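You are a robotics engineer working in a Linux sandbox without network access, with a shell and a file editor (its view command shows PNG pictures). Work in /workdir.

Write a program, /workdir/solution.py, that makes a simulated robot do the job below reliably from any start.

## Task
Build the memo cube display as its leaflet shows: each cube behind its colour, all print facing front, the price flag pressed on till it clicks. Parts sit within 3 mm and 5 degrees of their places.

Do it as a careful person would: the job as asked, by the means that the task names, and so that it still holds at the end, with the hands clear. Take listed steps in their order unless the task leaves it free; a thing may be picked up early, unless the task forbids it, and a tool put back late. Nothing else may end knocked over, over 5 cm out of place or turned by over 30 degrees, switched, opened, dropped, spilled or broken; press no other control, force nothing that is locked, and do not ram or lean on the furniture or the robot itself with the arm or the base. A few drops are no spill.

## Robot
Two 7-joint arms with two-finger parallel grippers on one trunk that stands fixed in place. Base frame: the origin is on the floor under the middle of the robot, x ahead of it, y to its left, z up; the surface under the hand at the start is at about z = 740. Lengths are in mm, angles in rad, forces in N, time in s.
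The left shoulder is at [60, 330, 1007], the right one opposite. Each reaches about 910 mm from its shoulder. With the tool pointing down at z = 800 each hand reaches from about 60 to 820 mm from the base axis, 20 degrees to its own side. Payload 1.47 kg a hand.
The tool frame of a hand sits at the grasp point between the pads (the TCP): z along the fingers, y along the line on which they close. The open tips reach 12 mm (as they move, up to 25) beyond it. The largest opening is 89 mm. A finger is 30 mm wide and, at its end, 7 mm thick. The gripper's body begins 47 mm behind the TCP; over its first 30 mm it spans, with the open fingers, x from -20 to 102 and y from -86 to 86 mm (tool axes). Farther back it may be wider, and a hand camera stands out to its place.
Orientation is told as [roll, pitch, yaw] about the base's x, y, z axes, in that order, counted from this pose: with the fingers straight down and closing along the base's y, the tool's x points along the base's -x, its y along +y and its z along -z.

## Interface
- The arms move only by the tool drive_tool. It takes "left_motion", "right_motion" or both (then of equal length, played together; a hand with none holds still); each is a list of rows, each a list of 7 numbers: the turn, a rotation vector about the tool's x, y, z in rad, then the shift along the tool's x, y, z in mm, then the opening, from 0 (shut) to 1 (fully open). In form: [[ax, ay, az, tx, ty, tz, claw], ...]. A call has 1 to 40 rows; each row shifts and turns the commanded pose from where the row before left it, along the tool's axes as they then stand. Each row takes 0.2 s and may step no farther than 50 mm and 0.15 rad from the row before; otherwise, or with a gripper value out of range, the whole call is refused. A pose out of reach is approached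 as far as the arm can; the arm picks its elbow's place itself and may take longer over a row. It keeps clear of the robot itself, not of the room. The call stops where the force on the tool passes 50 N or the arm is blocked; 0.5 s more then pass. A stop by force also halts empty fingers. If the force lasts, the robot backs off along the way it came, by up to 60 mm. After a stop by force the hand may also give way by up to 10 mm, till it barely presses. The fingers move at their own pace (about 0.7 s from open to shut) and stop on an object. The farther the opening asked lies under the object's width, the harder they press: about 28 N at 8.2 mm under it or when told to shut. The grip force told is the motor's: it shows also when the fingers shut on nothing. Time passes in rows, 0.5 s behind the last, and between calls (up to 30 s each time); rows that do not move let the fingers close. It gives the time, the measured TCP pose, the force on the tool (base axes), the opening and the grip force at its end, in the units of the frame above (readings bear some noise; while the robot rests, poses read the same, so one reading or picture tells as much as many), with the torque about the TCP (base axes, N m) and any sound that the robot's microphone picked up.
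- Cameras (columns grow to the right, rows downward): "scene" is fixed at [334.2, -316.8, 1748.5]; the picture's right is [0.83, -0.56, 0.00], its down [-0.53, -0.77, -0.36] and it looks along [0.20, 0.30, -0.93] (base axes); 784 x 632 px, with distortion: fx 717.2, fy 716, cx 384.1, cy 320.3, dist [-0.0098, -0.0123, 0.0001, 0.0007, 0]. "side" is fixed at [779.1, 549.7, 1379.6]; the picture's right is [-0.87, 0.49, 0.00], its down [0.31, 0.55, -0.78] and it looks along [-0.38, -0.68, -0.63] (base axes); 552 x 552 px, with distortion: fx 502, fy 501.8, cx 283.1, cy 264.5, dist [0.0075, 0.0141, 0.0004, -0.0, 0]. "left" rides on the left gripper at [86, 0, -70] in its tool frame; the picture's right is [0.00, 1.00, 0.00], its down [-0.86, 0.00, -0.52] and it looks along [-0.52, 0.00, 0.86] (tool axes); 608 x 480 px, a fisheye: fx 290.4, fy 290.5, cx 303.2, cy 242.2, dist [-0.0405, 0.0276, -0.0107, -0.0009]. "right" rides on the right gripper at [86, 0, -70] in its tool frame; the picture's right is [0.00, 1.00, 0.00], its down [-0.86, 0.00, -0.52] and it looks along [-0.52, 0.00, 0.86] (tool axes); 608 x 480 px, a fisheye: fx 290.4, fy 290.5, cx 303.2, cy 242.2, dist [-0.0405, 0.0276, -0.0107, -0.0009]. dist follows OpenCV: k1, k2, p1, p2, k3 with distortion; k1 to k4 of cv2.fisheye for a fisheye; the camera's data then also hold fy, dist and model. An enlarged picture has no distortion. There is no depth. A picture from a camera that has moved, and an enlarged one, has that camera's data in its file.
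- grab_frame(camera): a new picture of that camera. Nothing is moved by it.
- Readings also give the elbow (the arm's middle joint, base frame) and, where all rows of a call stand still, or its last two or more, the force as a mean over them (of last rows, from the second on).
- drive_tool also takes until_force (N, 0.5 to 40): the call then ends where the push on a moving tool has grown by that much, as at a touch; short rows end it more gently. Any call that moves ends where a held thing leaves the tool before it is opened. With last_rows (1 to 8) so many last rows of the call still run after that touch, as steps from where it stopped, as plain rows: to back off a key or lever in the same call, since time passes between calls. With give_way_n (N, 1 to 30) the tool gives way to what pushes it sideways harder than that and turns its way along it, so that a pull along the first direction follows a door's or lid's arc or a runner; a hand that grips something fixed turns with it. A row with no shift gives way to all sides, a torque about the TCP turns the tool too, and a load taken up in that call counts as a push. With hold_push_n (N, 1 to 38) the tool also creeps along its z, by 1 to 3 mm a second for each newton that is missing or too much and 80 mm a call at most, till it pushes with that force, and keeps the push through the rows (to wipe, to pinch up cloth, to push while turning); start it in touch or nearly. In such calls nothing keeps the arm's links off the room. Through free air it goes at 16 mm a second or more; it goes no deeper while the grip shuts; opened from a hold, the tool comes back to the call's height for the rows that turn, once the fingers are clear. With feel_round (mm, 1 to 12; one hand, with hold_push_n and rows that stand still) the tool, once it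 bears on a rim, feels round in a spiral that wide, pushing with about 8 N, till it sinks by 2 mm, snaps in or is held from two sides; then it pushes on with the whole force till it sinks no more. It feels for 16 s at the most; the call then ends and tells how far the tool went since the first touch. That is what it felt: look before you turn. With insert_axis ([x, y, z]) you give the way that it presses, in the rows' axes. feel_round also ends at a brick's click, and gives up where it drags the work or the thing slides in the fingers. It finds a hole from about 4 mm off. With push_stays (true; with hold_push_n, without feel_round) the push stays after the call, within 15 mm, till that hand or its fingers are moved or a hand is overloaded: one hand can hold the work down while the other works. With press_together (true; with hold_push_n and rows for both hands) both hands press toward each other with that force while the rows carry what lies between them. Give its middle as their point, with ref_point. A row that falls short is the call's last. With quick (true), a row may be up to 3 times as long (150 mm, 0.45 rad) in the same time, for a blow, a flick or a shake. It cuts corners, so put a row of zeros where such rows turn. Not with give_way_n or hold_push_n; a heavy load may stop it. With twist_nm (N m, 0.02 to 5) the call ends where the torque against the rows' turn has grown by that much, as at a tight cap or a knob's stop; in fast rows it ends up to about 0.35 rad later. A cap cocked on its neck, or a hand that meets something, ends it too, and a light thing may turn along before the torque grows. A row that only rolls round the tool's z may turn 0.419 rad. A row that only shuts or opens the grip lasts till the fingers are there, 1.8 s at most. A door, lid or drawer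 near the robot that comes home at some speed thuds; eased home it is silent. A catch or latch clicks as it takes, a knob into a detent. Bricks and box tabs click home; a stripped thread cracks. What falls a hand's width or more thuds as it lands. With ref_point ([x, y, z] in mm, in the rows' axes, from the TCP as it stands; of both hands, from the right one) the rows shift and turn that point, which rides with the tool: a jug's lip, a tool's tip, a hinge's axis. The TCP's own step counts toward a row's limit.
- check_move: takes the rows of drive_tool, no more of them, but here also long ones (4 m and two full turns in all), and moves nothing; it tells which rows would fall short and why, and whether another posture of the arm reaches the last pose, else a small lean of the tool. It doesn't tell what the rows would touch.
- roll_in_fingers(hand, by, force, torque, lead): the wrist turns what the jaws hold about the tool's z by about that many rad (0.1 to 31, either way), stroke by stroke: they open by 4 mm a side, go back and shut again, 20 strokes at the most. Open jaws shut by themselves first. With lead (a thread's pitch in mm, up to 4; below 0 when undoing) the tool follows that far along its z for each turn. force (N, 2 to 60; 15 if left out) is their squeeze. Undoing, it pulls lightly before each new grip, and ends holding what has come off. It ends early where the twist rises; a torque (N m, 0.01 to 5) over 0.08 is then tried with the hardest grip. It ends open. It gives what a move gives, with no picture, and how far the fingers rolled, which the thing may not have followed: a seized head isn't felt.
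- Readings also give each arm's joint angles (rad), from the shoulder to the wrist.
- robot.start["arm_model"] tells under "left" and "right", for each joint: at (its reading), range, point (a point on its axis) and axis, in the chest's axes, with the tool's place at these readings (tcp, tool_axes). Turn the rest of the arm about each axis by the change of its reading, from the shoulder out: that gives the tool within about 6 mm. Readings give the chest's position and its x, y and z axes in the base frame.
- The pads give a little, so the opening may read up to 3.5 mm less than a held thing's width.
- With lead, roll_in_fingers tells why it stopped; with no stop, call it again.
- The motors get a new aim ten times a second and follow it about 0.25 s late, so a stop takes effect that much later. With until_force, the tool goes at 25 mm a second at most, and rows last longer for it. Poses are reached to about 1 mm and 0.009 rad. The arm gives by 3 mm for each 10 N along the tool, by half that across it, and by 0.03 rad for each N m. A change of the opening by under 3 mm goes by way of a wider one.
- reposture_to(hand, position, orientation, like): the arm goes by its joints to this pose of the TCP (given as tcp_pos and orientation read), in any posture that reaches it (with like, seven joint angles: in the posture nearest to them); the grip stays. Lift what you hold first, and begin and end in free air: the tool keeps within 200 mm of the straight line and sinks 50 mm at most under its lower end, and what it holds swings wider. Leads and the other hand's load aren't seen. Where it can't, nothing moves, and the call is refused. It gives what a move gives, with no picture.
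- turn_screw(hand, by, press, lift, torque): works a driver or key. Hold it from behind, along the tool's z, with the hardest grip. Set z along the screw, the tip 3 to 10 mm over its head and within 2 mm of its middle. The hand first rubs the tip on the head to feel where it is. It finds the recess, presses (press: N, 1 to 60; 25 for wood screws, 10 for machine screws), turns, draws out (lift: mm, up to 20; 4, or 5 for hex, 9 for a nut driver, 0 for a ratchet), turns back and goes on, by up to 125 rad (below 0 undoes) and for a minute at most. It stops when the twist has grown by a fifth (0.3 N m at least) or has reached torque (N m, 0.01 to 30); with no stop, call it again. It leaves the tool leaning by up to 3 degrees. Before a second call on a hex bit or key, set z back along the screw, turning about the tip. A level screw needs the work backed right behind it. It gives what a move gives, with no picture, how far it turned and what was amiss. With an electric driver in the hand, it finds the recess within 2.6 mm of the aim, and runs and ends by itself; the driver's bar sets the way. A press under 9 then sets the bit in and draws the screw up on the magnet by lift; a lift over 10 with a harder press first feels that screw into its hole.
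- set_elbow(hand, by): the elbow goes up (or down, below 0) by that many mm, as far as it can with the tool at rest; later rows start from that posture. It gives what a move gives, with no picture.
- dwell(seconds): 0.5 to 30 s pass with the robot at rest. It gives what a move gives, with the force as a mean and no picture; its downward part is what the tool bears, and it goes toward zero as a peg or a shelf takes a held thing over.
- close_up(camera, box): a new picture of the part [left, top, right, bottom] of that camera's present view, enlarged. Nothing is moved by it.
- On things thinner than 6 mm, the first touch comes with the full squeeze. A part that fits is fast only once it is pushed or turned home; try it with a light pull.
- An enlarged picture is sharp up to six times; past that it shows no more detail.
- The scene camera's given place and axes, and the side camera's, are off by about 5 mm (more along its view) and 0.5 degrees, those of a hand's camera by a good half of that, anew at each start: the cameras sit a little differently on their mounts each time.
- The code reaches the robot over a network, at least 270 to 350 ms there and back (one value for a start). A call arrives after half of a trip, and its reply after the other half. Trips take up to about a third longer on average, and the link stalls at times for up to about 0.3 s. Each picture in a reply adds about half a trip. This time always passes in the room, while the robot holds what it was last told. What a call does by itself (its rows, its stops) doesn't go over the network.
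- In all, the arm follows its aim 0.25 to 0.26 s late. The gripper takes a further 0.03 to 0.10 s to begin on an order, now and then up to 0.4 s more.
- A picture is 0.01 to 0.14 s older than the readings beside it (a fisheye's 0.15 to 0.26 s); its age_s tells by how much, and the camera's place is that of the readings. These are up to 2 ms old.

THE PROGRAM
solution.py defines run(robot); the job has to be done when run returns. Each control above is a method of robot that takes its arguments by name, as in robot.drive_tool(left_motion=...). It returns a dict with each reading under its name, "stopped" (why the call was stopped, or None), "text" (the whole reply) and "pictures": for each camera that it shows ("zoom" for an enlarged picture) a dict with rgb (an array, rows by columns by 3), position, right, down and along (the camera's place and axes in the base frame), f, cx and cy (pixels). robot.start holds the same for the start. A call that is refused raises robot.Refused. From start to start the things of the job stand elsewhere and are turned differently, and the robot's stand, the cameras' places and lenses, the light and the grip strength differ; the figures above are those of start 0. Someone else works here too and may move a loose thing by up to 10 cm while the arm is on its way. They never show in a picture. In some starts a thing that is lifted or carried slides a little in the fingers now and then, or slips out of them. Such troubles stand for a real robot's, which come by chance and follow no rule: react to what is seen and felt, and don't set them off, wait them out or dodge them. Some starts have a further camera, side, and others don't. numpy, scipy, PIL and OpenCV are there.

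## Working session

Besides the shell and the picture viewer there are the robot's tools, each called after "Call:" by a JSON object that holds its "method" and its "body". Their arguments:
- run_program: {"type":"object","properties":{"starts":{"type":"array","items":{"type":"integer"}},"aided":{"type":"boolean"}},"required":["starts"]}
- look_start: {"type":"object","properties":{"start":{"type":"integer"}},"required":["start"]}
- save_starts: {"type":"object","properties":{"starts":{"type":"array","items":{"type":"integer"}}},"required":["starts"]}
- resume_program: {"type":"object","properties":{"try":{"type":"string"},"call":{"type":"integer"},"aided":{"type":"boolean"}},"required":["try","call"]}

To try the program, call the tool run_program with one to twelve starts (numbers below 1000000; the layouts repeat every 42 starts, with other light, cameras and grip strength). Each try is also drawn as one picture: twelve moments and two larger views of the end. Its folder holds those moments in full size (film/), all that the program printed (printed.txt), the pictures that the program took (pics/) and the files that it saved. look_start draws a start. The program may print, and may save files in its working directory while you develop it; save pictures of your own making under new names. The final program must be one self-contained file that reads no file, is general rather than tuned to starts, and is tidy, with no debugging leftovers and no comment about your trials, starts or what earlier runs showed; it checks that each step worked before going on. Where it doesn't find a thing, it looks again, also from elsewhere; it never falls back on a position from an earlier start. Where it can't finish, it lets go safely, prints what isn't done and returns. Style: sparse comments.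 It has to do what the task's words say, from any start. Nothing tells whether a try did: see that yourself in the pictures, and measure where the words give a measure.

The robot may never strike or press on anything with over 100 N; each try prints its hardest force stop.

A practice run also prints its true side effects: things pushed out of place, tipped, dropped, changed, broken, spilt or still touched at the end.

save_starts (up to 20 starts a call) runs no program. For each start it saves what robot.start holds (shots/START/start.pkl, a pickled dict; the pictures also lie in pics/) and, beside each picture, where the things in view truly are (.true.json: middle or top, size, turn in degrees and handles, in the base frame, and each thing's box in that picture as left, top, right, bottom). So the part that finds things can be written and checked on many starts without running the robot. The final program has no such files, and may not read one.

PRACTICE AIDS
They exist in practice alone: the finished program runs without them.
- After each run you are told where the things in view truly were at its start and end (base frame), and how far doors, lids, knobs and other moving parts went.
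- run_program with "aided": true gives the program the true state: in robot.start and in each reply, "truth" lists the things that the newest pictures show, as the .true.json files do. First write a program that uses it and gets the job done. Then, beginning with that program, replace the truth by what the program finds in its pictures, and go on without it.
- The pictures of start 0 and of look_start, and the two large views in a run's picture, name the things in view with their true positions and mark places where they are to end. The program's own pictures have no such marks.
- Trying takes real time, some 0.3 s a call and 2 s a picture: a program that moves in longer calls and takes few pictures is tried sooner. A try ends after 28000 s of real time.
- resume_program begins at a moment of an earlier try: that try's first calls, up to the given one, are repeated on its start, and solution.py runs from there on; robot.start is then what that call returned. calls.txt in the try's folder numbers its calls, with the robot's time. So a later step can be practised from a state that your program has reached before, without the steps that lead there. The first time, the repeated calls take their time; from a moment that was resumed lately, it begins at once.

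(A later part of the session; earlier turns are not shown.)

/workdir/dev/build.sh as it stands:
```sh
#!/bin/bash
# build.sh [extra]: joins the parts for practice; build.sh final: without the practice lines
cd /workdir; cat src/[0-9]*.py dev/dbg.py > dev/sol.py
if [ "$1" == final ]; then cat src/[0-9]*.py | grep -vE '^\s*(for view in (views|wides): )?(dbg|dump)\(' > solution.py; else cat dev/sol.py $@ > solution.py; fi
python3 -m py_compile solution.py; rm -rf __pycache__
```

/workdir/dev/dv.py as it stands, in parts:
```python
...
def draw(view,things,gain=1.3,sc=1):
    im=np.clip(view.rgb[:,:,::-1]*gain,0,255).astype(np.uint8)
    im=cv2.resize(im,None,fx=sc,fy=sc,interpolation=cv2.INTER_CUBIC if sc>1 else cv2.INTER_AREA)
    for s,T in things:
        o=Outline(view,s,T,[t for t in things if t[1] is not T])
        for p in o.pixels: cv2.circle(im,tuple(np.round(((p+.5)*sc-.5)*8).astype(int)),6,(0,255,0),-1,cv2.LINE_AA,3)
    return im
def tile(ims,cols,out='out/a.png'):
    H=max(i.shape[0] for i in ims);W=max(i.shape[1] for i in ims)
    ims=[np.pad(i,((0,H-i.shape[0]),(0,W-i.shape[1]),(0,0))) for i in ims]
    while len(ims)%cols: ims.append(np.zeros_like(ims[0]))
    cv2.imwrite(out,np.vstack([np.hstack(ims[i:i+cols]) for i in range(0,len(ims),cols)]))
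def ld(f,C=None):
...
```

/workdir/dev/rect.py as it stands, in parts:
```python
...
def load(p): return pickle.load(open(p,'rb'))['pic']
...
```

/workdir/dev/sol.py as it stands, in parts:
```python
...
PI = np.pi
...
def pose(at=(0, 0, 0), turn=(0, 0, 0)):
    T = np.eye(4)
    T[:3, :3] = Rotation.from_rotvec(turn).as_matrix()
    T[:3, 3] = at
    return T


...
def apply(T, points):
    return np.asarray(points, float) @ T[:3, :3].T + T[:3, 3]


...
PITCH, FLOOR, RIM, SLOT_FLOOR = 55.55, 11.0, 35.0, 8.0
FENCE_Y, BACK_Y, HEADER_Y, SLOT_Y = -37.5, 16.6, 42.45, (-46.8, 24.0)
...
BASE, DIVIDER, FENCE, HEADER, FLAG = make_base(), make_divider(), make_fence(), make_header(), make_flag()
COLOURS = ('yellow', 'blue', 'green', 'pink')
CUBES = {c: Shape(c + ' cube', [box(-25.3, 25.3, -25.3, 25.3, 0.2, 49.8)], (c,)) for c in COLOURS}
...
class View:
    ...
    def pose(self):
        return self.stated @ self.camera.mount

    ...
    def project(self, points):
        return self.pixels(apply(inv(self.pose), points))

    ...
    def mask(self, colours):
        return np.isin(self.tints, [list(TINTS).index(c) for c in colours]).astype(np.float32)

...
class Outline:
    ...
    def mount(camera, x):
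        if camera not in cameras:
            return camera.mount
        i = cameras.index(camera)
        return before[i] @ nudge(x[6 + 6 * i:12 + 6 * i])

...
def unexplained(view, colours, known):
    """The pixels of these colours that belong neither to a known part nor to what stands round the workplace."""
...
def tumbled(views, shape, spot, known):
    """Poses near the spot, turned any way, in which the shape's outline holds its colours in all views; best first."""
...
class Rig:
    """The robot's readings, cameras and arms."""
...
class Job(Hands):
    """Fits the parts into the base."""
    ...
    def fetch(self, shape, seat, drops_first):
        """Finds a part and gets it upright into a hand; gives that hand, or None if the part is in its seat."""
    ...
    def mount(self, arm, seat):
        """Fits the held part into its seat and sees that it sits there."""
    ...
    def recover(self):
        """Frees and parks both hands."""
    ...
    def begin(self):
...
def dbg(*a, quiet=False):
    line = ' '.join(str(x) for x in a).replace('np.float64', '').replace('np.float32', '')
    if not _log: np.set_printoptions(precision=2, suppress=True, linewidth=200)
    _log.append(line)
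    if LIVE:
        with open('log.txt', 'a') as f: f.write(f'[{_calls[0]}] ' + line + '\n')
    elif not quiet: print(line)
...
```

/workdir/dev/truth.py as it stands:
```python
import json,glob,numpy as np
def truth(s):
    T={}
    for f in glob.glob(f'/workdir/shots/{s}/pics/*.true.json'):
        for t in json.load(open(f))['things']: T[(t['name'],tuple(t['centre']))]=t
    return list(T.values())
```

View /workdir/runs/031_start193/film.png

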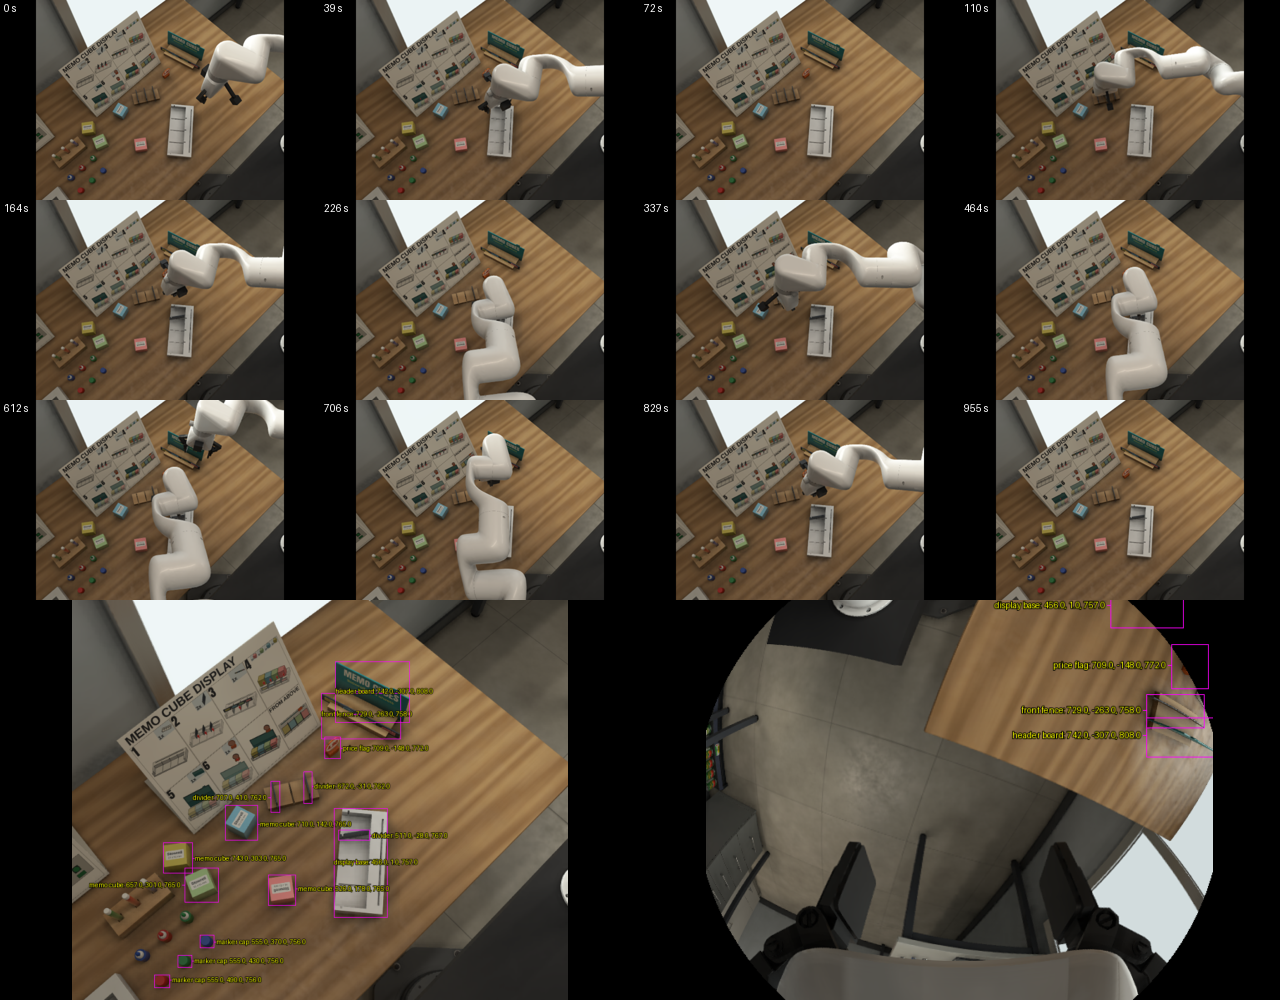

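```bash
cd /workdir && cp solution.py out/final_031.py; awk '{printf "%s:%s:%s ", $1,$2,substr($4,1,5)}' runs/031_start193/calls.txt | cut -c1-3800; echo; ls runs/031_start193/pics | grep png | tr '\n' ' '
```

```text
1:8.3:drive 2:11.4:drive 3:11.8:grab_ 4:19.4:close 5:21.2:set_e 6:25.0:drive 7:25.4:close 8:28.7:drive 9:29.1:close 10:31.2:drive 11:31.5:close 12:34.9:drive 13:35.3:close 14:38.5:drive 15:38.9:close 16:45.3:drive 17:47.0:set_e 18:50.8:drive 19:51.3:close 20:54.7:drive 21:55.1:close 22:57.1:drive 23:57.4:close 24:60.8:drive 25:61.2:close 26:64.5:drive 27:64.9:close 28:71.2:drive 29:71.5:grab_ 30:72.0:close 31:73.0:close 32:74.0:close 33:75.1:close 34:76.1:close 35:77.8:close 36:78.9:close 37:81.0:close 38:82.1:close 39:82.8:close 40:83.5:close 41:85.5:set_e 42:90.5:drive 43:91.0:grab_ 44:91.5:close 45:93.5:drive 46:94.0:grab_ 47:94.5:close 48:95.4:grab_ 49:103.5:drive 50:103.8:close 51:107.3:drive 52:108.6:drive 53:109.7:drive 54:112.7:drive 55:113.0:close 56:114.5:drive 57:116.6:drive 58:122.2:drive 59:123.3:drive 60:125.0:drive 61:126.3:set_e 62:130.2:drive 63:131.5:set_e 64:135.1:drive 65:135.5:grab_ 66:139.7:drive 67:140.0:grab_ 68:144.8:drive 69:145.2:grab_ 70:155.2:drive 71:155.6:close 72:159.5:drive 73:159.8:close 74:163.8:drive 75:164.2:close 76:170.9:drive 77:171.3:close 78:175.1:drive 79:175.5:close 80:179.5:drive 81:179.8:close 82:185.3:drive 83:186.6:set_e 84:191.1:drive 85:191.4:grab_ 86:191.9:close 87:194.6:drive 88:195.0:grab_ 89:195.5:close 90:196.5:close 91:197.2:grab_ 92:205.2:drive 93:205.5:close 94:208.9:drive 95:210.2:drive 96:213.0:drive 97:213.4:close 98:214.8:drive 99:216.8:drive 100:225.5:drive 101:227.6:set_e 102:233.4:drive 103:233.7:close 104:234.4:close 105:235.0:close 106:237.4:drive 107:238.8:drive 108:239.1:close 109:239.7:close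 110:240.3:close 111:242.7:drive 112:244.0:drive 113:244.4:close 114:245.0:close 115:245.6:close 116:248.1:drive 117:249.4:drive 118:249.7:close 119:250.3:close 120:250.8:close 121:253.2:drive 122:254.9:drive 123:256.0:drive 124:257.4:set_e 125:263.5:drive 126:268.5:drive 127:272.3:drive 128:273.6:drive 129:275.2:drive 130:284.1:drive 131:285.4:drive 132:289.0:drive 133:289.4:grab_ 134:293.6:drive 135:293.9:grab_ 136:298.7:drive 137:299.1:grab_ 138:309.2:drive 139:309.6:close 140:313.4:drive 141:313.7:close 142:317.5:drive 143:317.9:close 144:318.8:grab_ 145:320.6:drive 146:321.7:drive 147:326.4:drive 148:328.4:set_e 149:331.9:drive 150:332.4:grab_ 151:336.5:drive 152:336.9:grab_ 153:341.6:drive 154:342.1:grab_ 155:352.3:drive 156:352.6:close 157:356.4:drive 158:356.8:close 159:360.9:drive 160:361.3:close 161:368.1:drive 162:368.5:close 163:372.3:drive 164:372.7:close 165:376.7:drive 166:377.0:close 167:382.5:drive 168:384.9:set_e 169:389.3:drive 170:389.6:grab_ 171:390.1:close 172:392.8:drive 173:393.1:grab_ 174:393.6:close 175:394.6:close 176:395.3:grab_ 177:403.3:drive 178:403.7:close 179:407.2:drive 180:408.4:drive 181:409.6:drive 182:410.6:drive 183:411.8:drive 184:414.4:drive 185:414.9:close 186:416.3:drive 187:418.3:drive 188:427.1:drive 189:428.9:set_e 190:434.8:drive 191:435.1:close 192:435.7:close 193:436.3:close 194:438.8:drive 195:440.1:drive 196:440.4:close 197:441.1:close 198:441.6:close 199:444.1:drive 200:445.6:drive 201:446.1:close 202:446.6:close 203:447.3:close 204:449.7:drive 205:451.0:drive 206:451.3:close 207:451.9:close 208:452.4:close 209:454.8:drive 210:456.7:drive 211:457.7:drive 212:463.9:drive 213:468.7:drive 214:471.1:drive 215:472.3:drive 216:474.0:drive 217:482.9:drive 218:484.2:drive 219:487.7:drive 220:488.1:grab_ 221:492.1:drive 222:492.4:grab_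 223:497.2:drive 224:497.6:grab_ 225:507.6:drive 226:508.0:close 227:511.8:drive 228:512.1:close 229:516.2:drive 230:516.6:close 231:523.4:drive 232:523.8:close 233:527.6:drive 234:528.1:close 235:532.1:drive 236:532.5:close 237:537.9:drive 238:540.2:set_e 239:544.6:drive 240:545.0:grab_ 241:545.5:close 242:548.2:drive 243:548.6:grab_ 244:549.1:close 245:550.1:close 246:550.8:close 247:551.4:grab_ 248:5

000_left.png 000_right.png 000_scene.png 000_side.png 004_scene.png 005_zoom.png 010_zoom.png 012_zoom.png 015_zoom.png 017_zoom.png 020_zoom.png 026_zoom.png 028_zoom.png 031_zoom.png 033_zoom.png 036_zoom.png 039_scene.png 040_zoom.png 041_zoom.png 042_zoom.png 043_zoom.png 044_zoom.png 045_zoom.png 047_zoom.png 048_zoom.png 049_zoom.png 050_zoom.png 051_zoom.png 056_right.png 057_zoom.png 059_right.png 060_zoom.png 061_scene.png 064_zoom.png 070_zoom.png 083_right.png 086_right.png 088_right.png 091_zoom.png 093_zoom.png 096_zoom.png 098_zoom.png 101_zoom.png 103_zoom.png 108_left.png 109_zoom.png 111_left.png 112_zoom.png 114_zoom.png 115_scene.png 117_zoom.png 122_zoom.png 129_zoom.png 130_zoom.png 131_zoom.png 135_zoom.png 136_zoom.png 137_zoom.png 140_zoom.png 141_zoom.png 142_zoom.png 145_zoom.png 146_zoom.png 148_zoom.png 163_right.png 165_right.png 167_right.png 170_zoom.png 172_zoom.png 175_zoom.png 176_scene.png 182_right.png 185_right.png 187_right.png 189_zoom.png 192_zoom.png 194_zoom.png 196_zoom.png 198_zoom.png 201_zoom.png 205_left.png 206_zoom.png 208_left.png 209_zoom.png 210_zoom.png 211_scene.png 213_zoom.png 220_zoom.png 227_zoom.png 228_zoom.png 229_zoom.png 233_zoom.png 234_zoom.png 235_zoom.png 238_zoom.png 239_zoom.png 240_zoom.png 243_zoom.png 244_zoom.png 245_zoom.png 258_right.png 261_right.png 263_right.png 265_zoom.png 267_zoom.png 269_zoom.png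 272_zoom.png 274_zoom.png 276_zoom.png 280_left.png 281_zoom.png 283_left.png 284_zoom.png 285_zoom.png 286_zoom.png 287_scene.png 289_zoom.png 294_zoom.png 301_zoom.png 302_zoom.png 303_zoom.png 306_zoom.png 307_zoom.png 308_zoom.png 311_zoom.png 312_zoom.png 313_zoom.png 316_zoom.png 317_zoom.png 318_zoom.png 331_right.png 334_right.png 336_right.png 338_zoom.png 340_zoom.png 342_zoom.png 344_zoom.png 347_zoom.png 349_zoom.png 353_left.png 354_zoom.png 356_left.png 357_zoom.png 358_zoom.png 359_zoom.png 360_scene.png 362_zoom.png 368_zoom.png 375_zoom.png 376_zoom.png 377_zoom.png 380_zoom.png 381_zoom.png 382_zoom.png 385_zoom.png 386_zoom.png 387_zoom.png 390_zoom.png 391_zoom.png 392_zoom.png 407_right.png 409_right.png 411_right.png 413_zoom.png 415_zoom.png 418_zoom.png 420_zoom.png 422_zoom.png 424_zoom.png 428_left.png 429_zoom.png 431_left.png 432_zoom.png 433_zoom.png 434_zoom.png 435_scene.png 437_zoom.png 443_zoom.png 449_zoom.png 450_zoom.png 451_zoom.png 454_zoom.png 455_zoom.png 456_zoom.png 460_zoom.png 461_zoom.png 462_zoom.png 465_zoom.png 466_zoom.png 467_zoom.png 
```

```bash
cd /workdir && python3 - <<'E'
from PIL import Image, ImageDraw
names="083_right 086_right 088_right 091_zoom 093_zoom 096_zoom 098_zoom 101_zoom 103_zoom 129_zoom 130_zoom 131_zoom 170_zoom 172_zoom 175_zoom".split()
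S=400
out=Image.new('RGB',(5*S,3*S))
for i,n in enumerate(names):
    im=Image.open(f'runs/031_start193/pics/{n}.png').convert('RGB'); im.thumbnail((S,S)); ImageDraw.Draw(im).text((2,2),n,fill='red')
    out.paste(im,(i%5*S,i//5*S))
out.save('out/a.png')
E
```

```text
(no output)
```

View /workdir/out/a.png

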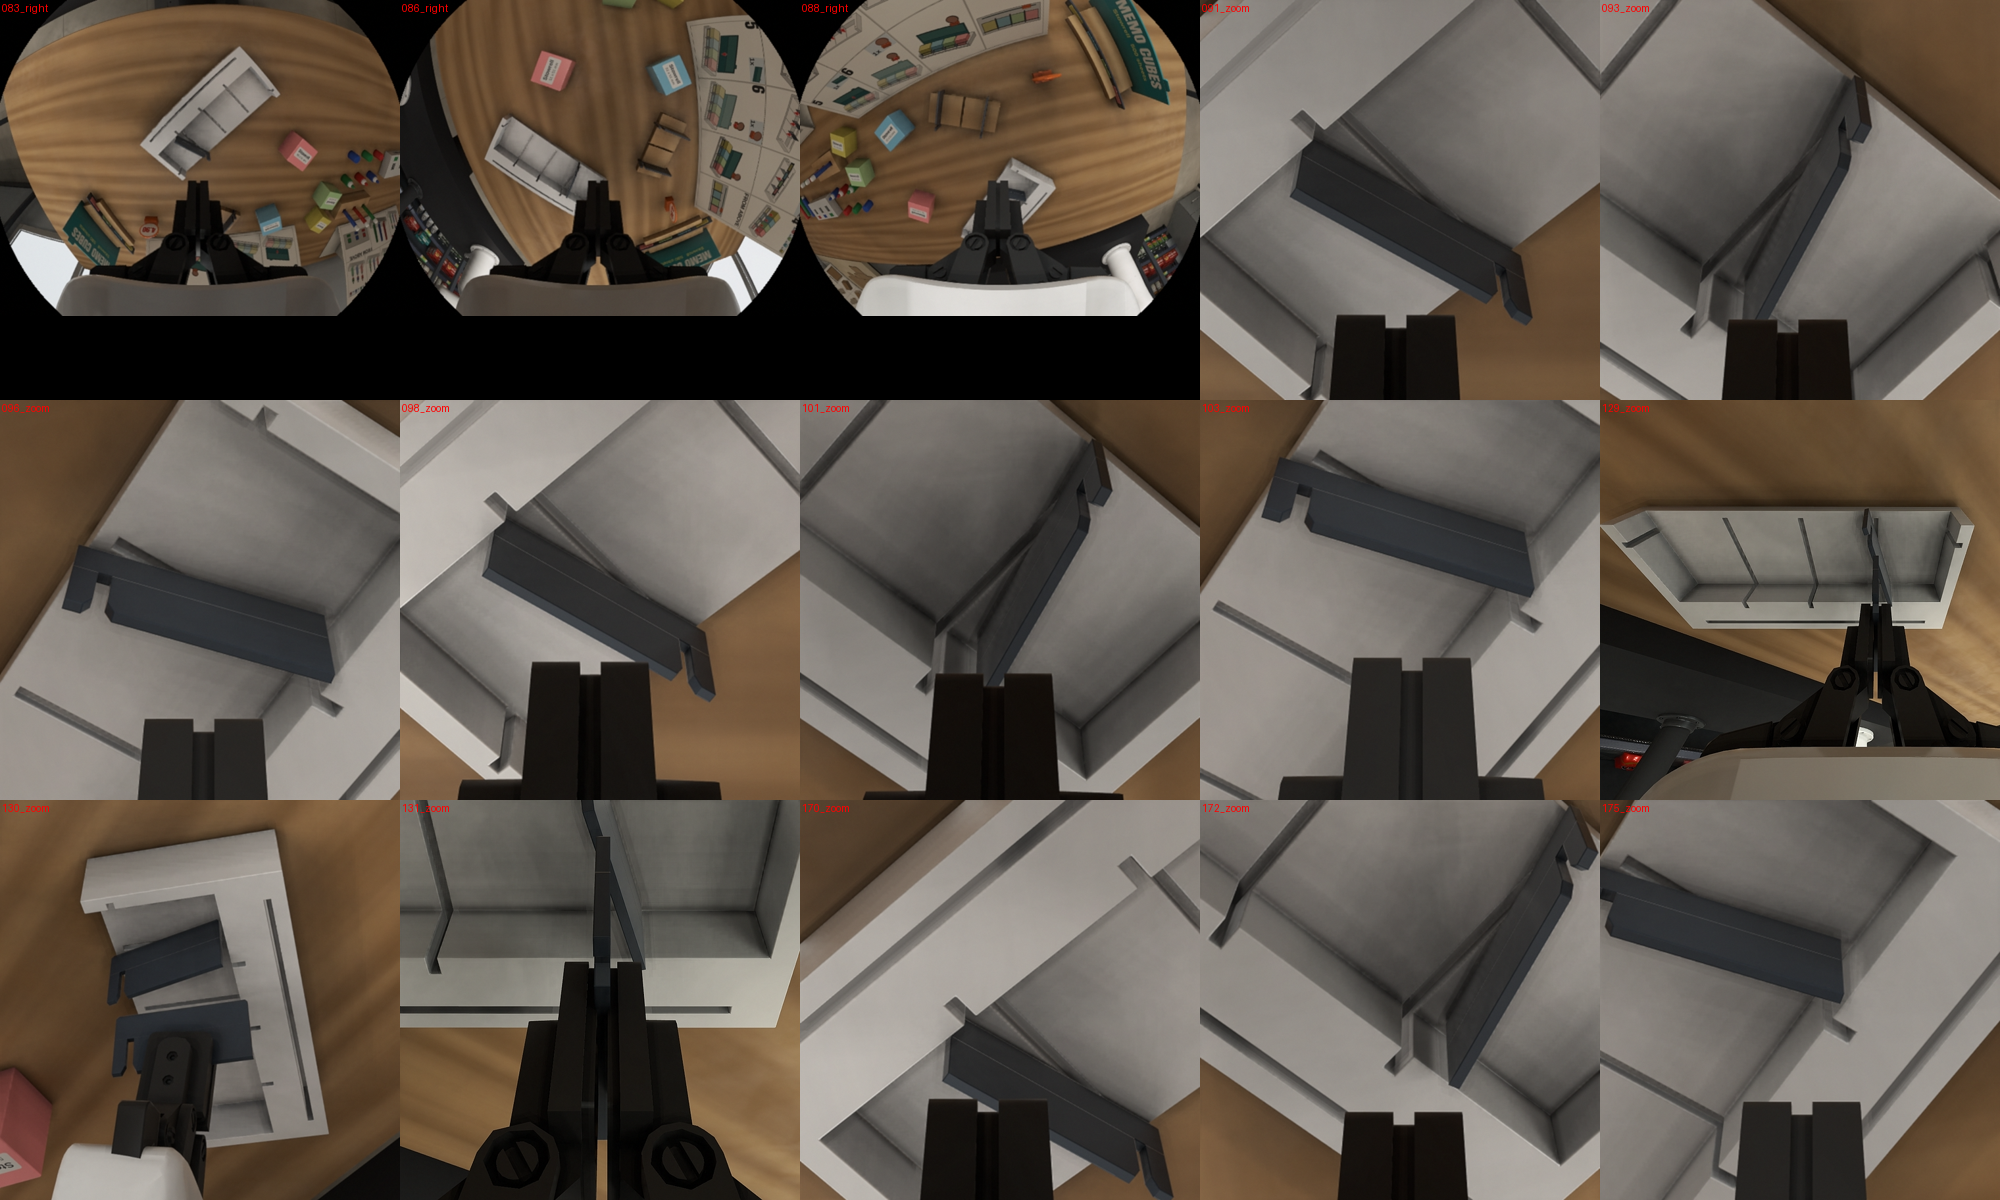

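```bash
cd /workdir && dev/build.sh && ls dev
```

```text
build.sh
c1.py
c2.py
c3.py
col.py
col2.py
dbg.py
drop.py
dv.py
e1.py
e2.py
e3.py
e4.py
e5.py
e6.py
e7.py
e8.py
e9.py
ed.py
ends.py
f1.py
f2.py
last.py
lg
lk
m1.py
m2.py
rect.py
s1.py
s2.py
sheet.py
show.py
sol.py
sol_020.py
sol_026.py
t1.py
t10.py
t11.py
t12.py
t13.py
t14.py
t15.py
t16.py
t17.py
t18.py
t19.py
t2.py
t20.py
t21.py
t22.py
t23.py
t24.py
t3.py
t4.py
t5.py
t6.py
t7.py
t8.py
t9.py
tile.py
truth.py
xlib.py
```

Call:
{"method": "run_program", "body": {"starts": [193,194], "aided": true}}

```text
start 193: the program ran to its end; ended at 962 s after 497 calls; force stops 0; side effects: none; picture: runs/032_start193/film.png
truly, at the start (base frame, mm): display base middle [456.0, 1.0, 757.0], turned 132.0 degrees; divider middle [710.0, 38.0, 762.0], turned -119.0 degrees; divider middle [691.0, 3.0, 762.0], turned -119.0 degrees; divider middle [672.0, -32.0, 762.0], turned -119.0 degrees; front fence middle [729.0, -263.0, 758.0], turned -164.0 degrees; header board middle [742.0, -307.0, 808.0], turned -164.0 degrees; memo cube middle [743.0, 303.0, 765.0], turned -124.0 degrees; memo cube middle [710.0, 142.0, 765.0], turned -71.0 degrees; memo cube middle [657.0, 301.0, 765.0], turned -108.0 degrees; memo cube middle [526.0, 178.0, 765.0], turned 56.0 degrees; price flag middle [709.0, -148.0, 772.0], turned -92.0 degrees; marker cap middle [555.0, 490.0, 756.0], turned -90.0 degrees; marker block middle [590.0, 650.0, 757.0], turned -90.0 degrees; marker cap middle [555.0, 430.0, 756.0], turned -90.0 degrees; divider holder middle [690.0, 3.0, 748.0], turned -119.0 degrees; nib holder middle [625.0, 490.0, 766.0], turned -90.0 degrees
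truly, at the end (base frame, mm): display base middle [456.0, 1.0, 757.0], turned 132.0 degrees; divider middle [427.0, 50.0, 764.0], turned 132.0 degrees; divider middle [501.0, -33.0, 764.0], turned 132.0 degrees; divider middle [464.0, 9.0, 764.0], turned 132.0 degrees; front fence middle [484.0, 27.0, 763.0], turned 132.0 degrees; header board middle [424.0, -27.0, 813.0], turned 132.0 degrees; memo cube middle [519.0, -55.0, 776.0], turned 132.0 degrees; memo cube middle [482.0, -12.0, 776.0], turned 132.0 degrees; memo cube middle [444.0, 29.0, 776.0], turned 132.0 degrees; memo cube middle [407.0, 71.0, 776.0], turned 132.0 degrees; price flag middle [380.0, 22.0, 898.0], turned 132.0 degrees; marker cap middle [555.0, 490.0, 756.0], turned -90.0 degrees; marker cap middle [555.0, 430.0, 756.0], turned -90.0 degrees; marker cap middle [555.0, 370.0, 756.0], turned -90.0 degrees
the pink cube slipped out of the fingers
calls 497 cpu 41 {'drive_tool': (300, 463), 'grab_frame': (46, 69), 'close_up': (119, 151), 'set_elbow': (29, 29), 'reposture_to': (3, 7)}

start 194: the program ran to its end; ended at 901 s after 461 calls; force stops 0; side effects: none; picture: runs/032_start194/film.png
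truly, at the start (base frame, mm): display base middle [508.0, -50.0, 757.0], turned 176.0 degrees; divider middle [694.0, 3.0, 762.0], turned -77.0 degrees; divider middle [702.0, -36.0, 762.0], turned -77.0 degrees; divider middle [711.0, -75.0, 762.0], turned -77.0 degrees; front fence middle [663.0, -387.0, 758.0], turned -155.0 degrees; header board middle [682.0, -428.0, 808.0], turned -155.0 degrees; memo cube middle [692.0, 212.0, 765.0], turned -111.0 degrees; memo cube middle [644.0, 78.0, 765.0], turned -72.0 degrees; memo cube middle [498.0, 166.0, 765.0], turned -104.0 degrees; memo cube middle [488.0, 70.0, 765.0], turned -106.0 degrees; price flag middle [540.0, -251.0, 772.0], turned 133.0 degrees; marker cap middle [555.0, 270.0, 756.0], turned -90.0 degrees; nib holder middle [625.0, 270.0, 766.0], turned -90.0 degrees; marker cap middle [555.0, 330.0, 756.0], turned -90.0 degrees; nib holder middle [625.0, 330.0, 766.0], turned -90.0 degrees; ink cartridge middle [715.0, 285.0, 803.0], turned -90.0 degrees
truly, at the end (base frame, mm): display base middle [508.0, -50.0, 757.0], turned 176.0 degrees; divider middle [509.0, -39.0, 764.0], turned 176.0 degrees; divider middle [454.0, -35.0, 764.0], turned 176.0 degrees; divider middle [564.0, -42.0, 764.0], turned 176.0 degrees; front fence middle [511.0, -12.0, 763.0], turned 176.0 degrees; header board middle [505.0, -93.0, 813.0], turned 176.0 degrees; memo cube middle [591.0, -46.0, 776.0], turned 176.0 degrees; memo cube middle [537.0, -43.0, 776.0], turned 176.0 degrees; memo cube middle [482.0, -38.0, 776.0], turned 175.0 degrees; memo cube middle [426.0, -35.0, 776.0], turned 176.0 degrees; price flag middle [440.0, -89.0, 898.0], turned 176.0 degrees; marker cap middle [555.0, 390.0, 756.0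], turned -90.0 degrees; marker block middle [590.0, 550.0, 757.0], turned -90.0 degrees
the divider slipped out of the fingers
calls 461 cpu 41 {'drive_tool': (284, 452), 'set_elbow': (19, 19), 'grab_frame': (36, 54), 'close_up': (121, 148), 'reposture_to': (1, 4)}
```

```bash
cd /workdir && cat dev/drop.py; echo ------; cat dev/e9.py; echo ------; cat dev/dv.py | head -40; echo -----; cat dev/t24.py | head -60; cat dev/lg
```

```text
# ---- development only: lets parts go on their way, to practise picking them up again
DROP = globals().get('DROP', ('divider', 'fence', 'cube', 'header', 'flag'))
_done = set()
_carry = Job.carry
def _dropping(self, arm, goal):
    kind = arm.load.name.split()[-1]
    rng = np.random.default_rng(int(abs(self.base[0, 3]) * 1000) + len(_done))
    if kind not in DROP or kind in _done or kind == 'divider' and len(self.placed) < int(self.base[1, 3]) % 3:
        return _carry(self, arm, goal)
    _done.add(kind)
    follow = arm.follow
    def short(poses, **k):
        del arm.follow
        n = int(rng.integers(2, len(poses) - 1)) if rng.random() < 0.35 else int(rng.integers(1, min(7, len(poses) - 1)))
        n = min(n, 37)
        rows, last = [], arm.aim
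        for i, T in enumerate(poses[:min(n + 2, 40)]):
            step, last = inv(last) @ T, T
            rows.append([float(v) for v in (*rotvec(step), *step[:3, 3], (arm.opening if i < n else arm.span + 25) / OPEN)])
        start, name, arm.load = arm.aim, arm.load.name, None
        arm.rig.call('drive_tool', **{f'{arm.side}_motion': rows})
        arm.aim, back = last, (start - arm.pose)[:3, 3]
        dbg('DROPPED', name, n, len(poses), arm.pose[:3, 3].round())
        raise Astray(f'the {name} was let go', arm.pose[:3, 3] + unit(back) * min(norm(back), 60))
    arm.follow = short
    return _carry(self, arm, goal)
Job.carry = _dropping
def _step(self, shape, seat):
    for attempt in range(4):
        try:
            dbg('====', shape.name, round(self.rig.readings['time_s']))
            if arm := self.fetch(shape, seat, drops_first=attempt > 0):
                self.mount(arm, seat)
            dbg('DONE', shape.name)
            return self.add(shape, seat)
        except Trouble as trouble:
            dbg('TROUBLE', trouble)
            if isinstance(trouble, Astray):
                self.drops[shape].append(trouble.spot)
            self.recover()
            if isinstance(trouble, Hopeless):
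                break
    print('SKIPPED', shape.name); dbg('SKIPPED', shape.name)
    self.order = self.order or list(COLOURS)
Job.step = _step
def _find(self, shape, drops_first=False):
    T = next((T for T in itertools.islice(self.sightings(shape, drops_first), 3) if T is not None), None)
    if T is None:
        raise Hopeless(f'the {shape.name} was not found')
    return T
Job.find = _find
def _build(self):
    self.begin()
    for x in (-PITCH, 0, PITCH):
        self.step(DIVIDER, pose((x, np.mean(SLOT_Y), SLOT_FLOOR), (0, 0, -PI / 2)))
    self.step(FENCE, SEATS[FENCE])
    for colour, x in list(zip(self.order, BAYS))[1:2]:
        self.step(CUBES[colour], shift(x, (FENCE_Y + 1.5 + BACK_Y) / 2, FLOOR))
    self.step(HEADER, SEATS[HEADER])
    self.step(FLAG, SEATS[FLAG])
Job.build = _build
------
from ed import *
edit('70_job.py',
'''        self.release(arm)
        if shape is FENCE:
            self.press(''', '''        self.release(arm)
        self.drops[shape].append(apply(self.base @ seat, shape.middle))
        if shape is FENCE:
            self.press(''',
'''        if support < 0.5 or not self.seated(shape, seat, T):
            raise Astray(f'the {shape.name} does not sit right', apply(T, shape.middle))
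''', '''        if support < 0.43 or not self.seated(shape, seat, T):
            raise Trouble(f'the {shape.name} does not sit right')
        self.drops[shape].pop()
''',
'''            self.straighten(arm, watcher)
            return
''', '''            try:
                self.straighten(arm, watcher)
            except Trouble as trouble:
                print('the header board may lean:', trouble)
            return
''',
"drops_first=attempt % 2 == 1", "drops_first=attempt > 0")
------
import pickle,sys,json,glob,time
from sol import *
from truth import truth
np.set_printoptions(precision=2,suppress=True,linewidth=170)
def cams(s):
    d=pickle.load(open(f'/workdir/shots/{s}/start.pkl','rb'))
    return {k:Camera(k,p) for k,p in d['pictures'].items()}
def tp(s,name):
    return [pose((*t['centre'][:2], t['foot_top_z'][0]), (0, 0, np.radians(t['yaw']))) for t in truth(s) if t['name']==name]
def lv(f,cam): return View(pickle.load(open(f,'rb'))['pic'],cam)
def draw(view,things,gain=1.3,sc=1):
    im=np.clip(view.rgb[:,:,::-1]*gain,0,255).astype(np.uint8)
    im=cv2.resize(im,None,fx=sc,fy=sc,interpolation=cv2.INTER_CUBIC if sc>1 else cv2.INTER_AREA)
    for s,T in things:
        o=Outline(view,s,T,[t for t in things if t[1] is not T])
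        for p in o.pixels: cv2.circle(im,tuple(np.round(((p+.5)*sc-.5)*8).astype(int)),6,(0,255,0),-1,cv2.LINE_AA,3)
    return im
def tile(ims,cols,out='out/a.png'):
    H=max(i.shape[0] for i in ims);W=max(i.shape[1] for i in ims)
    ims=[np.pad(i,((0,H-i.shape[0]),(0,W-i.shape[1]),(0,0))) for i in ims]
    while len(ims)%cols: ims.append(np.zeros_like(ims[0]))
    cv2.imwrite(out,np.vstack([np.hstack(ims[i:i+cols]) for i in range(0,len(ims),cols)]))
def ld(f,C=None):
    d=pickle.load(open(f,'rb')); v=View.__new__(View)
    v.__dict__.update({k:d[k] for k in('rgb','stated','focal','centre','model','dist')})
    if C is None:
        v.camera=Camera.__new__(Camera); v.camera.__dict__.update(name=d['camera'],mount=d['mount'],wood=d['wood'])
    else: v.camera=C[d['camera']]
    v.height,v.width=v.rgb.shape[:2]; v._smooth={}
    v.blockers=[((fingers_shape if n=='fingers' else hand_shape)(w),T,g) for n,w,T,g in d['blockers']]
    return v
-----
from dv import *
import collections,re
SH={s.name:s for s in (BASE,DIVIDER,FENCE,HEADER,FLAG,*CUBES.values())}
G=collections.defaultdict(list)
for f in sorted(glob.glob(f'/workdir/runs/{sys.argv[1]}/v*_held.pkl')):
    d=pickle.load(open(f,'rb')); G[f.rsplit('_',2)[0]].append((f,d['T'],SH[d['shape']]))
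S=collections.defaultdict(list)
for k,fs in G.items():
    views=[ld(f) for f,_,_ in fs]; _,T,shape=fs[0]
    tools=[U for s,U,g in views[0].blockers]; tool=min(tools,key=lambda U:norm(U[:3,3]-T[:3,3]))
    slack=np.full(6,0.01)
    if shape is FLAG: slack[::2]=0.15,4,1
    elif len(views)>(shape is not HEADER) or is_cube(shape): slack[::2]=4
    if shape is not HEADER: slack[1::2]=1,.5,1
    out=[]
    for up in (0,8,14,20):
        P=raised(T,up); frame=P@shift(*apply(inv(P)@tool,(0,0,15)))
        t=time.time(); U,s=measure_held(shape,P,views,[],slack,frame)
        e=norm(apply(U,shape.corners)-apply(T,shape.corners)).max()
        out.append((round(e,1),round(s,2))); S[shape.name.split()[-1],up].append((e,s,time.time()-t))
    if max(o[0] for o in out)>2.5: print(k[14:],shape.name,str(out).replace('np.float64',''))
for k,v in S.items():
    v=np.array(v); print(k,len(v),'bad',(v[:,0]>2.5).sum(),'t',v[:,2].mean().round(2))
#!/bin/bash
grep -vE "settle|  at |survey|near |neighbour|elbow" /workdir/runs/$1/log.txt | cut -c1-${2:-210}
```

```bash
cd /workdir && python3 - <<'E'
import json,numpy as np
A=np.zeros((3,3));b=np.zeros(3)
for n in ('083','086','088'):
    j=json.load(open(f'runs/031_start193/pics/{n}_right.json')); p=np.array(j['position']);d=np.array(j['along']); print(p,d, p+d*(755-p[2])/d[2])
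E
cat > dev/r193.py <<'E'


def _build(self):
    self.begin()
    self.drops[DIVIDER].append(np.array(SPOT))
    for x in (-PITCH,):
        seat = pose((x, np.mean(SLOT_Y), SLOT_FLOOR), (0, 0, -PI / 2))
        for attempt in range(2):
            try:
                if arm := self.fetch(DIVIDER, seat, True):
                    self.mount(arm, seat)
                break
            except Trouble as t:
                dbg('TROUBLE', t); self.recover()
Job.build = _build
SPOT = (556.0, -25.0, 860.0)
E
```

```text
[ 374.5  -12.5 1077.7] [ 0.4532 -0.0198 -0.8912] [538.60192998 -19.6695018  755.        ]
[ 595.4  162.3 1076.8] [-0.0831 -0.447  -0.8907] [565.37689458   0.80387336 755.        ]
[ 736.8  -80.6 1079.6] [-0.4297  0.14   -0.892 ] [580.43159193 -29.65381166 755.        ]
```

```bash
cd /workdir && sed -i 's/SPOT = .*/SPOT = (562.0, -16.0, 860.0)/' dev/r193.py && dev/build.sh dev/r193.py
```

```text
(no output)
```

Call:
{"method": "resume_program", "body": {"try": "031_start193", "call": 62, "aided": true}}

```text
start 193: the program crashed; ended at 130 s after 0 calls; force stops 0; side effects: none; picture: runs/033_start193/film.png
truly, at the start (base frame, mm): display base middle [456.0, 1.0, 757.0], turned 132.0 degrees; divider middle [710.0, 38.0, 762.0], turned -119.0 degrees; divider middle [691.0, 3.0, 762.0], turned -119.0 degrees; divider middle [672.0, -32.0, 762.0], turned -119.0 degrees; front fence middle [729.0, -263.0, 758.0], turned -164.0 degrees; header board middle [742.0, -307.0, 808.0], turned -164.0 degrees; memo cube middle [743.0, 303.0, 765.0], turned -124.0 degrees; memo cube middle [710.0, 142.0, 765.0], turned -71.0 degrees; memo cube middle [657.0, 301.0, 765.0], turned -108.0 degrees; memo cube middle [526.0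, 178.0, 765.0], turned 56.0 degrees; price flag middle [709.0, -148.0, 772.0], turned -92.0 degrees; marker cap middle [555.0, 490.0, 756.0], turned -90.0 degrees; marker block middle [590.0, 650.0, 757.0], turned -90.0 degrees; marker cap middle [555.0, 430.0, 756.0], turned -90.0 degrees; divider holder middle [690.0, 3.0, 748.0], turned -119.0 degrees; nib holder middle [625.0, 490.0, 766.0], turned -90.0 degrees
truly, at the end (base frame, mm): display base middle [456.0, 1.0, 757.0], turned 132.0 degrees; divider middle [710.0, 38.0, 762.0], turned -119.0 degrees; divider middle [510.0, -28.0, 767.0], turned 147.0 degrees; divider middle [672.0, -32.0, 762.0], turned -119.0 degrees; front fence middle [729.0, -263.0, 758.0], turned -164.0 degrees; header board middle [742.0, -307.0, 808.0], turned -164.0 degrees; memo cube middle [743.0, 303.0, 765.0], turned -124.0 degrees; memo cube middle [710.0, 142.0, 765.0], turned -71.0 degrees; memo cube middle [657.0, 301.0, 765.0], turned -108.0 degrees; memo cube middle [526.0, 178.0, 765.0], turned 56.0 degrees; price flag middle [709.0, -148.0, 772.0], turned -92.0 degrees; marker cap middle [555.0, 490.0, 756.0], turned -90.0 degrees; marker cap middle [555.0, 430.0, 756.0], turned -90.0 degrees; marker cap middle [555.0, 370.0, 756.0], turned -90.0 degrees
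calls 0 cpu 1 {}
Traceback (most recent call last):
  File "solution.py", line 2060, in run
    _run(robot)
    ~~~~^^^^^^^
  File "solution.py", line 2005, in run
    job = Job(Rig(robot))
              ~~~^^^^^^^
  File "solution.py", line 783, in __init__
    self.arms = {side: Arm(self, side) for side in ('left', 'right')}
                       ~~~^^^^^^^^^^^^
  File "solution.py", line 836, in __init__
    self.camera = inv(self.pose) @ View(rig.cameras[side].lens, None).stated
                                        ~~~~~~~~~~~^^^^^^
KeyError: 'left'
```

```bash
cd /workdir && python3 - <<'E'
import pickle
d=pickle.load(open('shots/0/start.pkl','rb'))
print([d['arm_model'][s]['point'][0] for s in ('left','right')], d['chest position'])
E
cat > dev/resume.py <<'E'


_init = Rig.__init__
def _resumed(self, robot):
    start = robot.start
    for name in ('scene', 'left', 'right'):
        if name not in start['pictures']:
            start['pictures'][name] = robot.grab_frame(camera=name)['pictures'][name]
    start.setdefault('arm_model', {'left': {'point': [(60.0, 330.0, 0.0)]}, 'right': {'point': [(60.0, -330.0, 0.0)]}})
    _init(self, robot)
Rig.__init__ = _resumed
E
dev/build.sh dev/resume.py dev/r193.py
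```

```text
[[60.0, 330.0, 0.0], [60.0, -330.0, 0.0]] [-0.2, -0.1, 1007.0]
```

Call:
{"method": "resume_program", "body": {"try": "031_start193", "call": 62, "aided": true}}

```text
start 193: the program ran to its end; ended at 522 s after 188 calls; force stops 0; side effects: none; picture: runs/034_start193/film.png
truly, at the start (base frame, mm): display base middle [456.0, 1.0, 757.0], turned 132.0 degrees; divider middle [710.0, 38.0, 762.0], turned -119.0 degrees; divider middle [691.0, 3.0, 762.0], turned -119.0 degrees; divider middle [672.0, -32.0, 762.0], turned -119.0 degrees; front fence middle [729.0, -263.0, 758.0], turned -164.0 degrees; header board middle [742.0, -307.0, 808.0], turned -164.0 degrees; memo cube middle [743.0, 303.0, 765.0], turned -124.0 degrees; memo cube middle [710.0, 142.0, 765.0], turned -71.0 degrees; memo cube middle [657.0, 301.0, 765.0], turned -108.0 degrees; memo cube middle [526.0, 178.0, 765.0], turned 56.0 degrees; price flag middle [709.0, -148.0, 772.0], turned -92.0 degrees; marker cap middle [555.0, 490.0, 756.0], turned -90.0 degrees; marker block middle [590.0, 650.0, 757.0], turned -90.0 degrees; marker cap middle [555.0, 430.0, 756.0], turned -90.0 degrees; divider holder middle [690.0, 3.0, 748.0], turned -119.0 degrees; nib holder middle [625.0, 490.0, 766.0], turned -90.0 degrees
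truly, at the end (base frame, mm): display base middle [456.0, 1.0, 757.0], turned 132.0 degrees; divider middle [707.0, 39.0, 762.0], turned -118.0 degrees; divider middle [511.0, -28.0, 767.0], turned 147.0 degrees; divider middle [672.0, -33.0, 762.0], turned -118.0 degrees; front fence middle [729.0, -263.0, 758.0], turned -164.0 degrees; header board middle [742.0, -307.0, 808.0], turned -164.0 degrees; memo cube middle [743.0, 303.0, 765.0], turned -124.0 degrees; memo cube middle [710.0, 142.0, 765.0], turned -71.0 degrees; memo cube middle [657.0, 301.0, 765.0], turned -108.0 degrees; memo cube middle [526.0, 178.0, 765.0], turned 56.0 degrees; price flag middle [709.0, -148.0, 772.0], turned -92.0 degrees; marker cap middle [555.0, 490.0, 756.0], turned -90.0 degrees; marker cap middle [555.0, 430.0, 756.0], turned -90.0 degrees; marker cap middle [555.0, 370.0, 756.0], turned -90.0 degrees
the left hand met something
the left hand met something
the left hand met something
the left hand met something
the left hand met something
the left hand met something
the left hand met something
the left hand met something
calls 185 cpu 30 {'grab_frame': (14, 22), 'close_up': (72, 104), 'set_elbow': (7, 10), 'drive_tool': (92, 204)}
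```

```bash
cd /workdir; dev/lg 034_start193 | head -70; ls runs/034_start193/*hunt*
```

```text
[2] spot base 0.9 err [1.7, -5.1, 1.1] 0 tilt 0
[13] cal right [453.5   0.8 739.3] [  0.13   0.09 131.78] 0.87 [ 1.6  1.  -0. ]
[25] cal left [456.1   0.9 739.2] [  0.03   0.05 131.75] 0.93 [1.5 1.1 1.3]
[47] hunt divider err [-31.6, -11.5, 0.7] -108 tilt 0 6.0
[53] flips [(0.26), (0.24), (0.22), (0.21)]
[53] hunted 0.26 err [-37.1, -12.2, 1.3] -101 tilt 0 164.0
[53] hunt divider err [-5.0, -27.0, 3.9] 78 tilt 0 98.0
[59] flips [(0.31), (0.27), (0.28), (0.31)]
[59] hunted 0.31 err [-4.5, -26.8, 8.3] 75 tilt 0 90.0
[67] facing divider [0.31 0.05]
[67] inspect divider 0.88 err [-0.3, -0.0, 0.7] 0 tilt 0
[70] options [((9.3), 'l', [4.0, -0.0, 41.0], (3.0)), ((9.9), 'r', [7.0, -0.0, 43.0], (3.0)), ((10.5), 'r', [11.0, -0.0, 44.0], (3.0))]
[72] check 0.97 [ 0.43  0.09 -0.03] [ 0.01 -0.02  0.06]
[79] check 0.99 [-0.64 -0.66 -0.16] [ 0.06 -0.16  0.01]
[80] grip 2.6 25.1 [-0.3 -0.5 -0.2] [-0.19 -0.93 -0.09] [ 0.05  0.08 -0.08]
[81] carry 815
[82] post 2.1 [ 616. -235.  977.] 2.09 33
[85] base left 0.95 0.95 [-0.25  0.13 -0.09] [ 0.01 -0.03 -0.01]
[86] base right 0.87 0.87 [-0.26 -0.43  0.06] [-0.03  0.06 -0.01]
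[87] in hand 0.83 [-0.47 -0.1  -0.07] [ 0.09 -0.04 -0.13] err [-0.4, -0.5, 0.1] -0 tilt 0
[87] facing divider [0.27 0.03]
[88] TROUBLE the left hand met something
[88] carry 815
[90] base left 0.95 0.95 [-0.02 -0.11  0.  ] [ 0.02 -0.02 -0.  ]
[91] base right 0.87 0.87 [-0.2  -0.28  0.08] [-0.04  0.07 -0.01]
[92] in hand 0.89 [ 0.23  0.05 -0.16] [-0.   -0.01  0.11] err [-0.1, -0.3, 0.8] -0 tilt 0
[92] facing divider [0.25 0.03]
[93] TROUBLE the left hand met something
[93] carry 815
[95] base left 0.95 0.95 [0.24 0.01 0.15] [ 0.01 -0.02  0.  ]
[96] base right 0.87 0.87 [-0.51 -0.31 -0.01] [-0.03  0.1  -0.01]
[97] in hand 0.85 [-0.12  0.13  0.37] [ 0.07 -0.08 -0.06] err [0.2, -0.4, 0.7] -0 tilt 0
[97] facing divider [0.26 0.03]
[98] TROUBLE the left hand met something
[98] carry 815
[100] base left 0.95 0.95 [-0.26 -0.04 -0.05] [-0.    0.01 -0.01]
[101] base right 0.87 0.87 [-0.16 -0.28  0.05] [-0.04  0.08  0.01]
[102] in hand 0.94 [-0.11 -0.6   0.08] [-0.02  0.15  0.07] err [0.0, -0.7, 0.5] -0 tilt 1
[102] facing divider [0.26 0.03]
[103] TROUBLE the left hand met something
[103] TROUBLE the divider is put back
[106] carry 815
[118] hunt divider err [-34.0, -12.0, -4.5] -108 tilt 0 2.0
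[124] flips [(0.47), (0.46), (0.31), (0.35)]
[124] hunted 0.47 err [-39.1, -12.5, -7.9] -105 tilt 0 175.0
[124] hunt divider err [-6.5, -26.7, 2.0] 81 tilt 0 105.0
[130] flips [(0.32), (0.27), (0.33), (0.34)]
[130] hunted 0.34 err [-5.3, -26.5, 8.2] 75 tilt 0 90.0
[138] facing divider [0.32 0.03]
[138] inspect divider 0.88 err [-0.9, 0.1, 0.7] -0 tilt 4
[141] options [((9.2), 'l', [4.0, -0.0, 41.0], (3.0)), ((10.7), 'l', [0.0, 0.0, 39.0], (3.0)), ((11.4), 'l', [7.0, -0.0, 43.0], (3.0))]
[143] check 0.97 [-0.87 -0.34 -0.07] [ 0.11 -0.07  0.01]
[150] check 1.0 [ 0.06 -0.02 -0.03] [ 0.08 -0.17 -0.03]
[151] grip 2.8 25.0 [-0.3  0.4  0. ] [0.77 0.81 0.34] [ 0.2   0.25 -0.07]
[152] carry 815
[153] post 2.1 [ 618. -234.  974.] 2.09 33
[156] base left 0.95 0.95 [ 0.05  0.   -0.06] [ 0.   -0.    0.01]
[157] base right 0.87 0.87 [-0.43 -0.15  0.01] [-0.03  0.09  0.  ]
[158] in hand 0.86 [ 0.39 -0.18  0.31] [ 0.18  0.21 -0.03] err [0.2, 0.1, 0.7] -0 tilt 0
[158] facing divider [0.28 0.03]
[159] TROUBLE the left hand met something
[159] carry 815
[161] base left 0.95 0.95 [ 0.22 -0.18  0.01] [-0. -0. -0.]
[162] base right 0.87 0.87 [-0.72 -0.16 -0.11] [-0.03  0.12 -0.01]
[163] in hand 0.86 [ 0.21  0.25 -0.04] [-0.01  0.11 -0.  ] err [-0.4, -0.1, 0.2] -0 tilt 0
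[163] facing divider [0.27 0.03]
[164] TROUBLE the left hand met something
[164] carry 815
[166] base left 0.95 0.95 [-0.34  0.2   0.  ] [-0.   -0.    0.01]
[167] base right 0.86 0.86 [-0.38 -0.34 -0.12] [-0.02  0.12 -0.02]
runs/034_start193/v047_024_hunt.pkl
runs/034_start193/v047_025_hunt.pkl
runs/034_start193/v047_026_hunt.pkl
runs/034_start193/v053_027_hunted.pkl
runs/034_start193/v053_028_hunted.pkl
runs/034_start193/v053_029_hunted.pkl
runs/034_start193/v059_030_hunted.pkl
runs/034_start193/v059_031_hunted.pkl
runs/034_start193/v059_032_hunted.pkl
runs/034_start193/v118_055_hunt.pkl
runs/034_start193/v118_056_hunt.pkl
runs/034_start193/v118_057_hunt.pkl
runs/034_start193/v124_058_hunted.pkl
runs/034_start193/v124_059_hunted.pkl
runs/034_start193/v124_060_hunted.pkl
runs/034_start193/v130_061_hunted.pkl
runs/034_start193/v130_062_hunted.pkl
runs/034_start193/v130_063_hunted.pkl
```

```bash
cd /workdir/dev && cat > t25.py <<'E'
from dv import *
SH={s.name:s for s in (BASE,DIVIDER,FENCE,HEADER,FLAG,*CUBES.values())}
fs=sorted(glob.glob(f'/workdir/runs/{sys.argv[1]}_*_hunt.pkl'))
d=pickle.load(open(fs[0],'rb')); views=[ld(f) for f in fs]; shape=SH[d['shape']]
known=[(SH[n],T) for n,T in d['known']]; spot=d['spot']
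ims=[]
found=tumbled(views,shape,spot,known)
for s,T in found[:5]: print(round(s,2),apply(T,shape.middle),np.degrees(np.arccos(T[2,2])))
for row in range(2):
  for v in views:
    m=unexplained(v,shape.colours+COLOURS*(shape is FENCE),known)
    c=v.project(apply(d['T'],shape.middle)).astype(int)
    im=draw(v,[(shape,found[0][1])],sc=4) if row==0 else cv2.resize(np.uint8(np.dstack([m*255,v.mask(['dark'])*255*m,m*255]).clip(0,255)),None,fx=4,fy=4,interpolation=cv2.INTER_NEAREST)
    im=np.pad(im,((320,320),(320,320),(0,0)))
    ims.append(im[c[1]*4:c[1]*4+640,c[0]*4:c[0]*4+640])
tile(ims,3,'/workdir/out/a.png')
E
python3 t25.py 034_start193/v047
```

```text
0.54 [478.4  -39.49 767.69] 5.985452144082251
0.52 [505.01 -55.03 770.86] 98.26721190719492
0.52 [496.62 -58.06 776.54] 47.38247034422094
0.52 [490.08 -55.46 758.83] 10.865434316129383
0.51 [500.86 -52.59 765.04] 116.35682001444647
```

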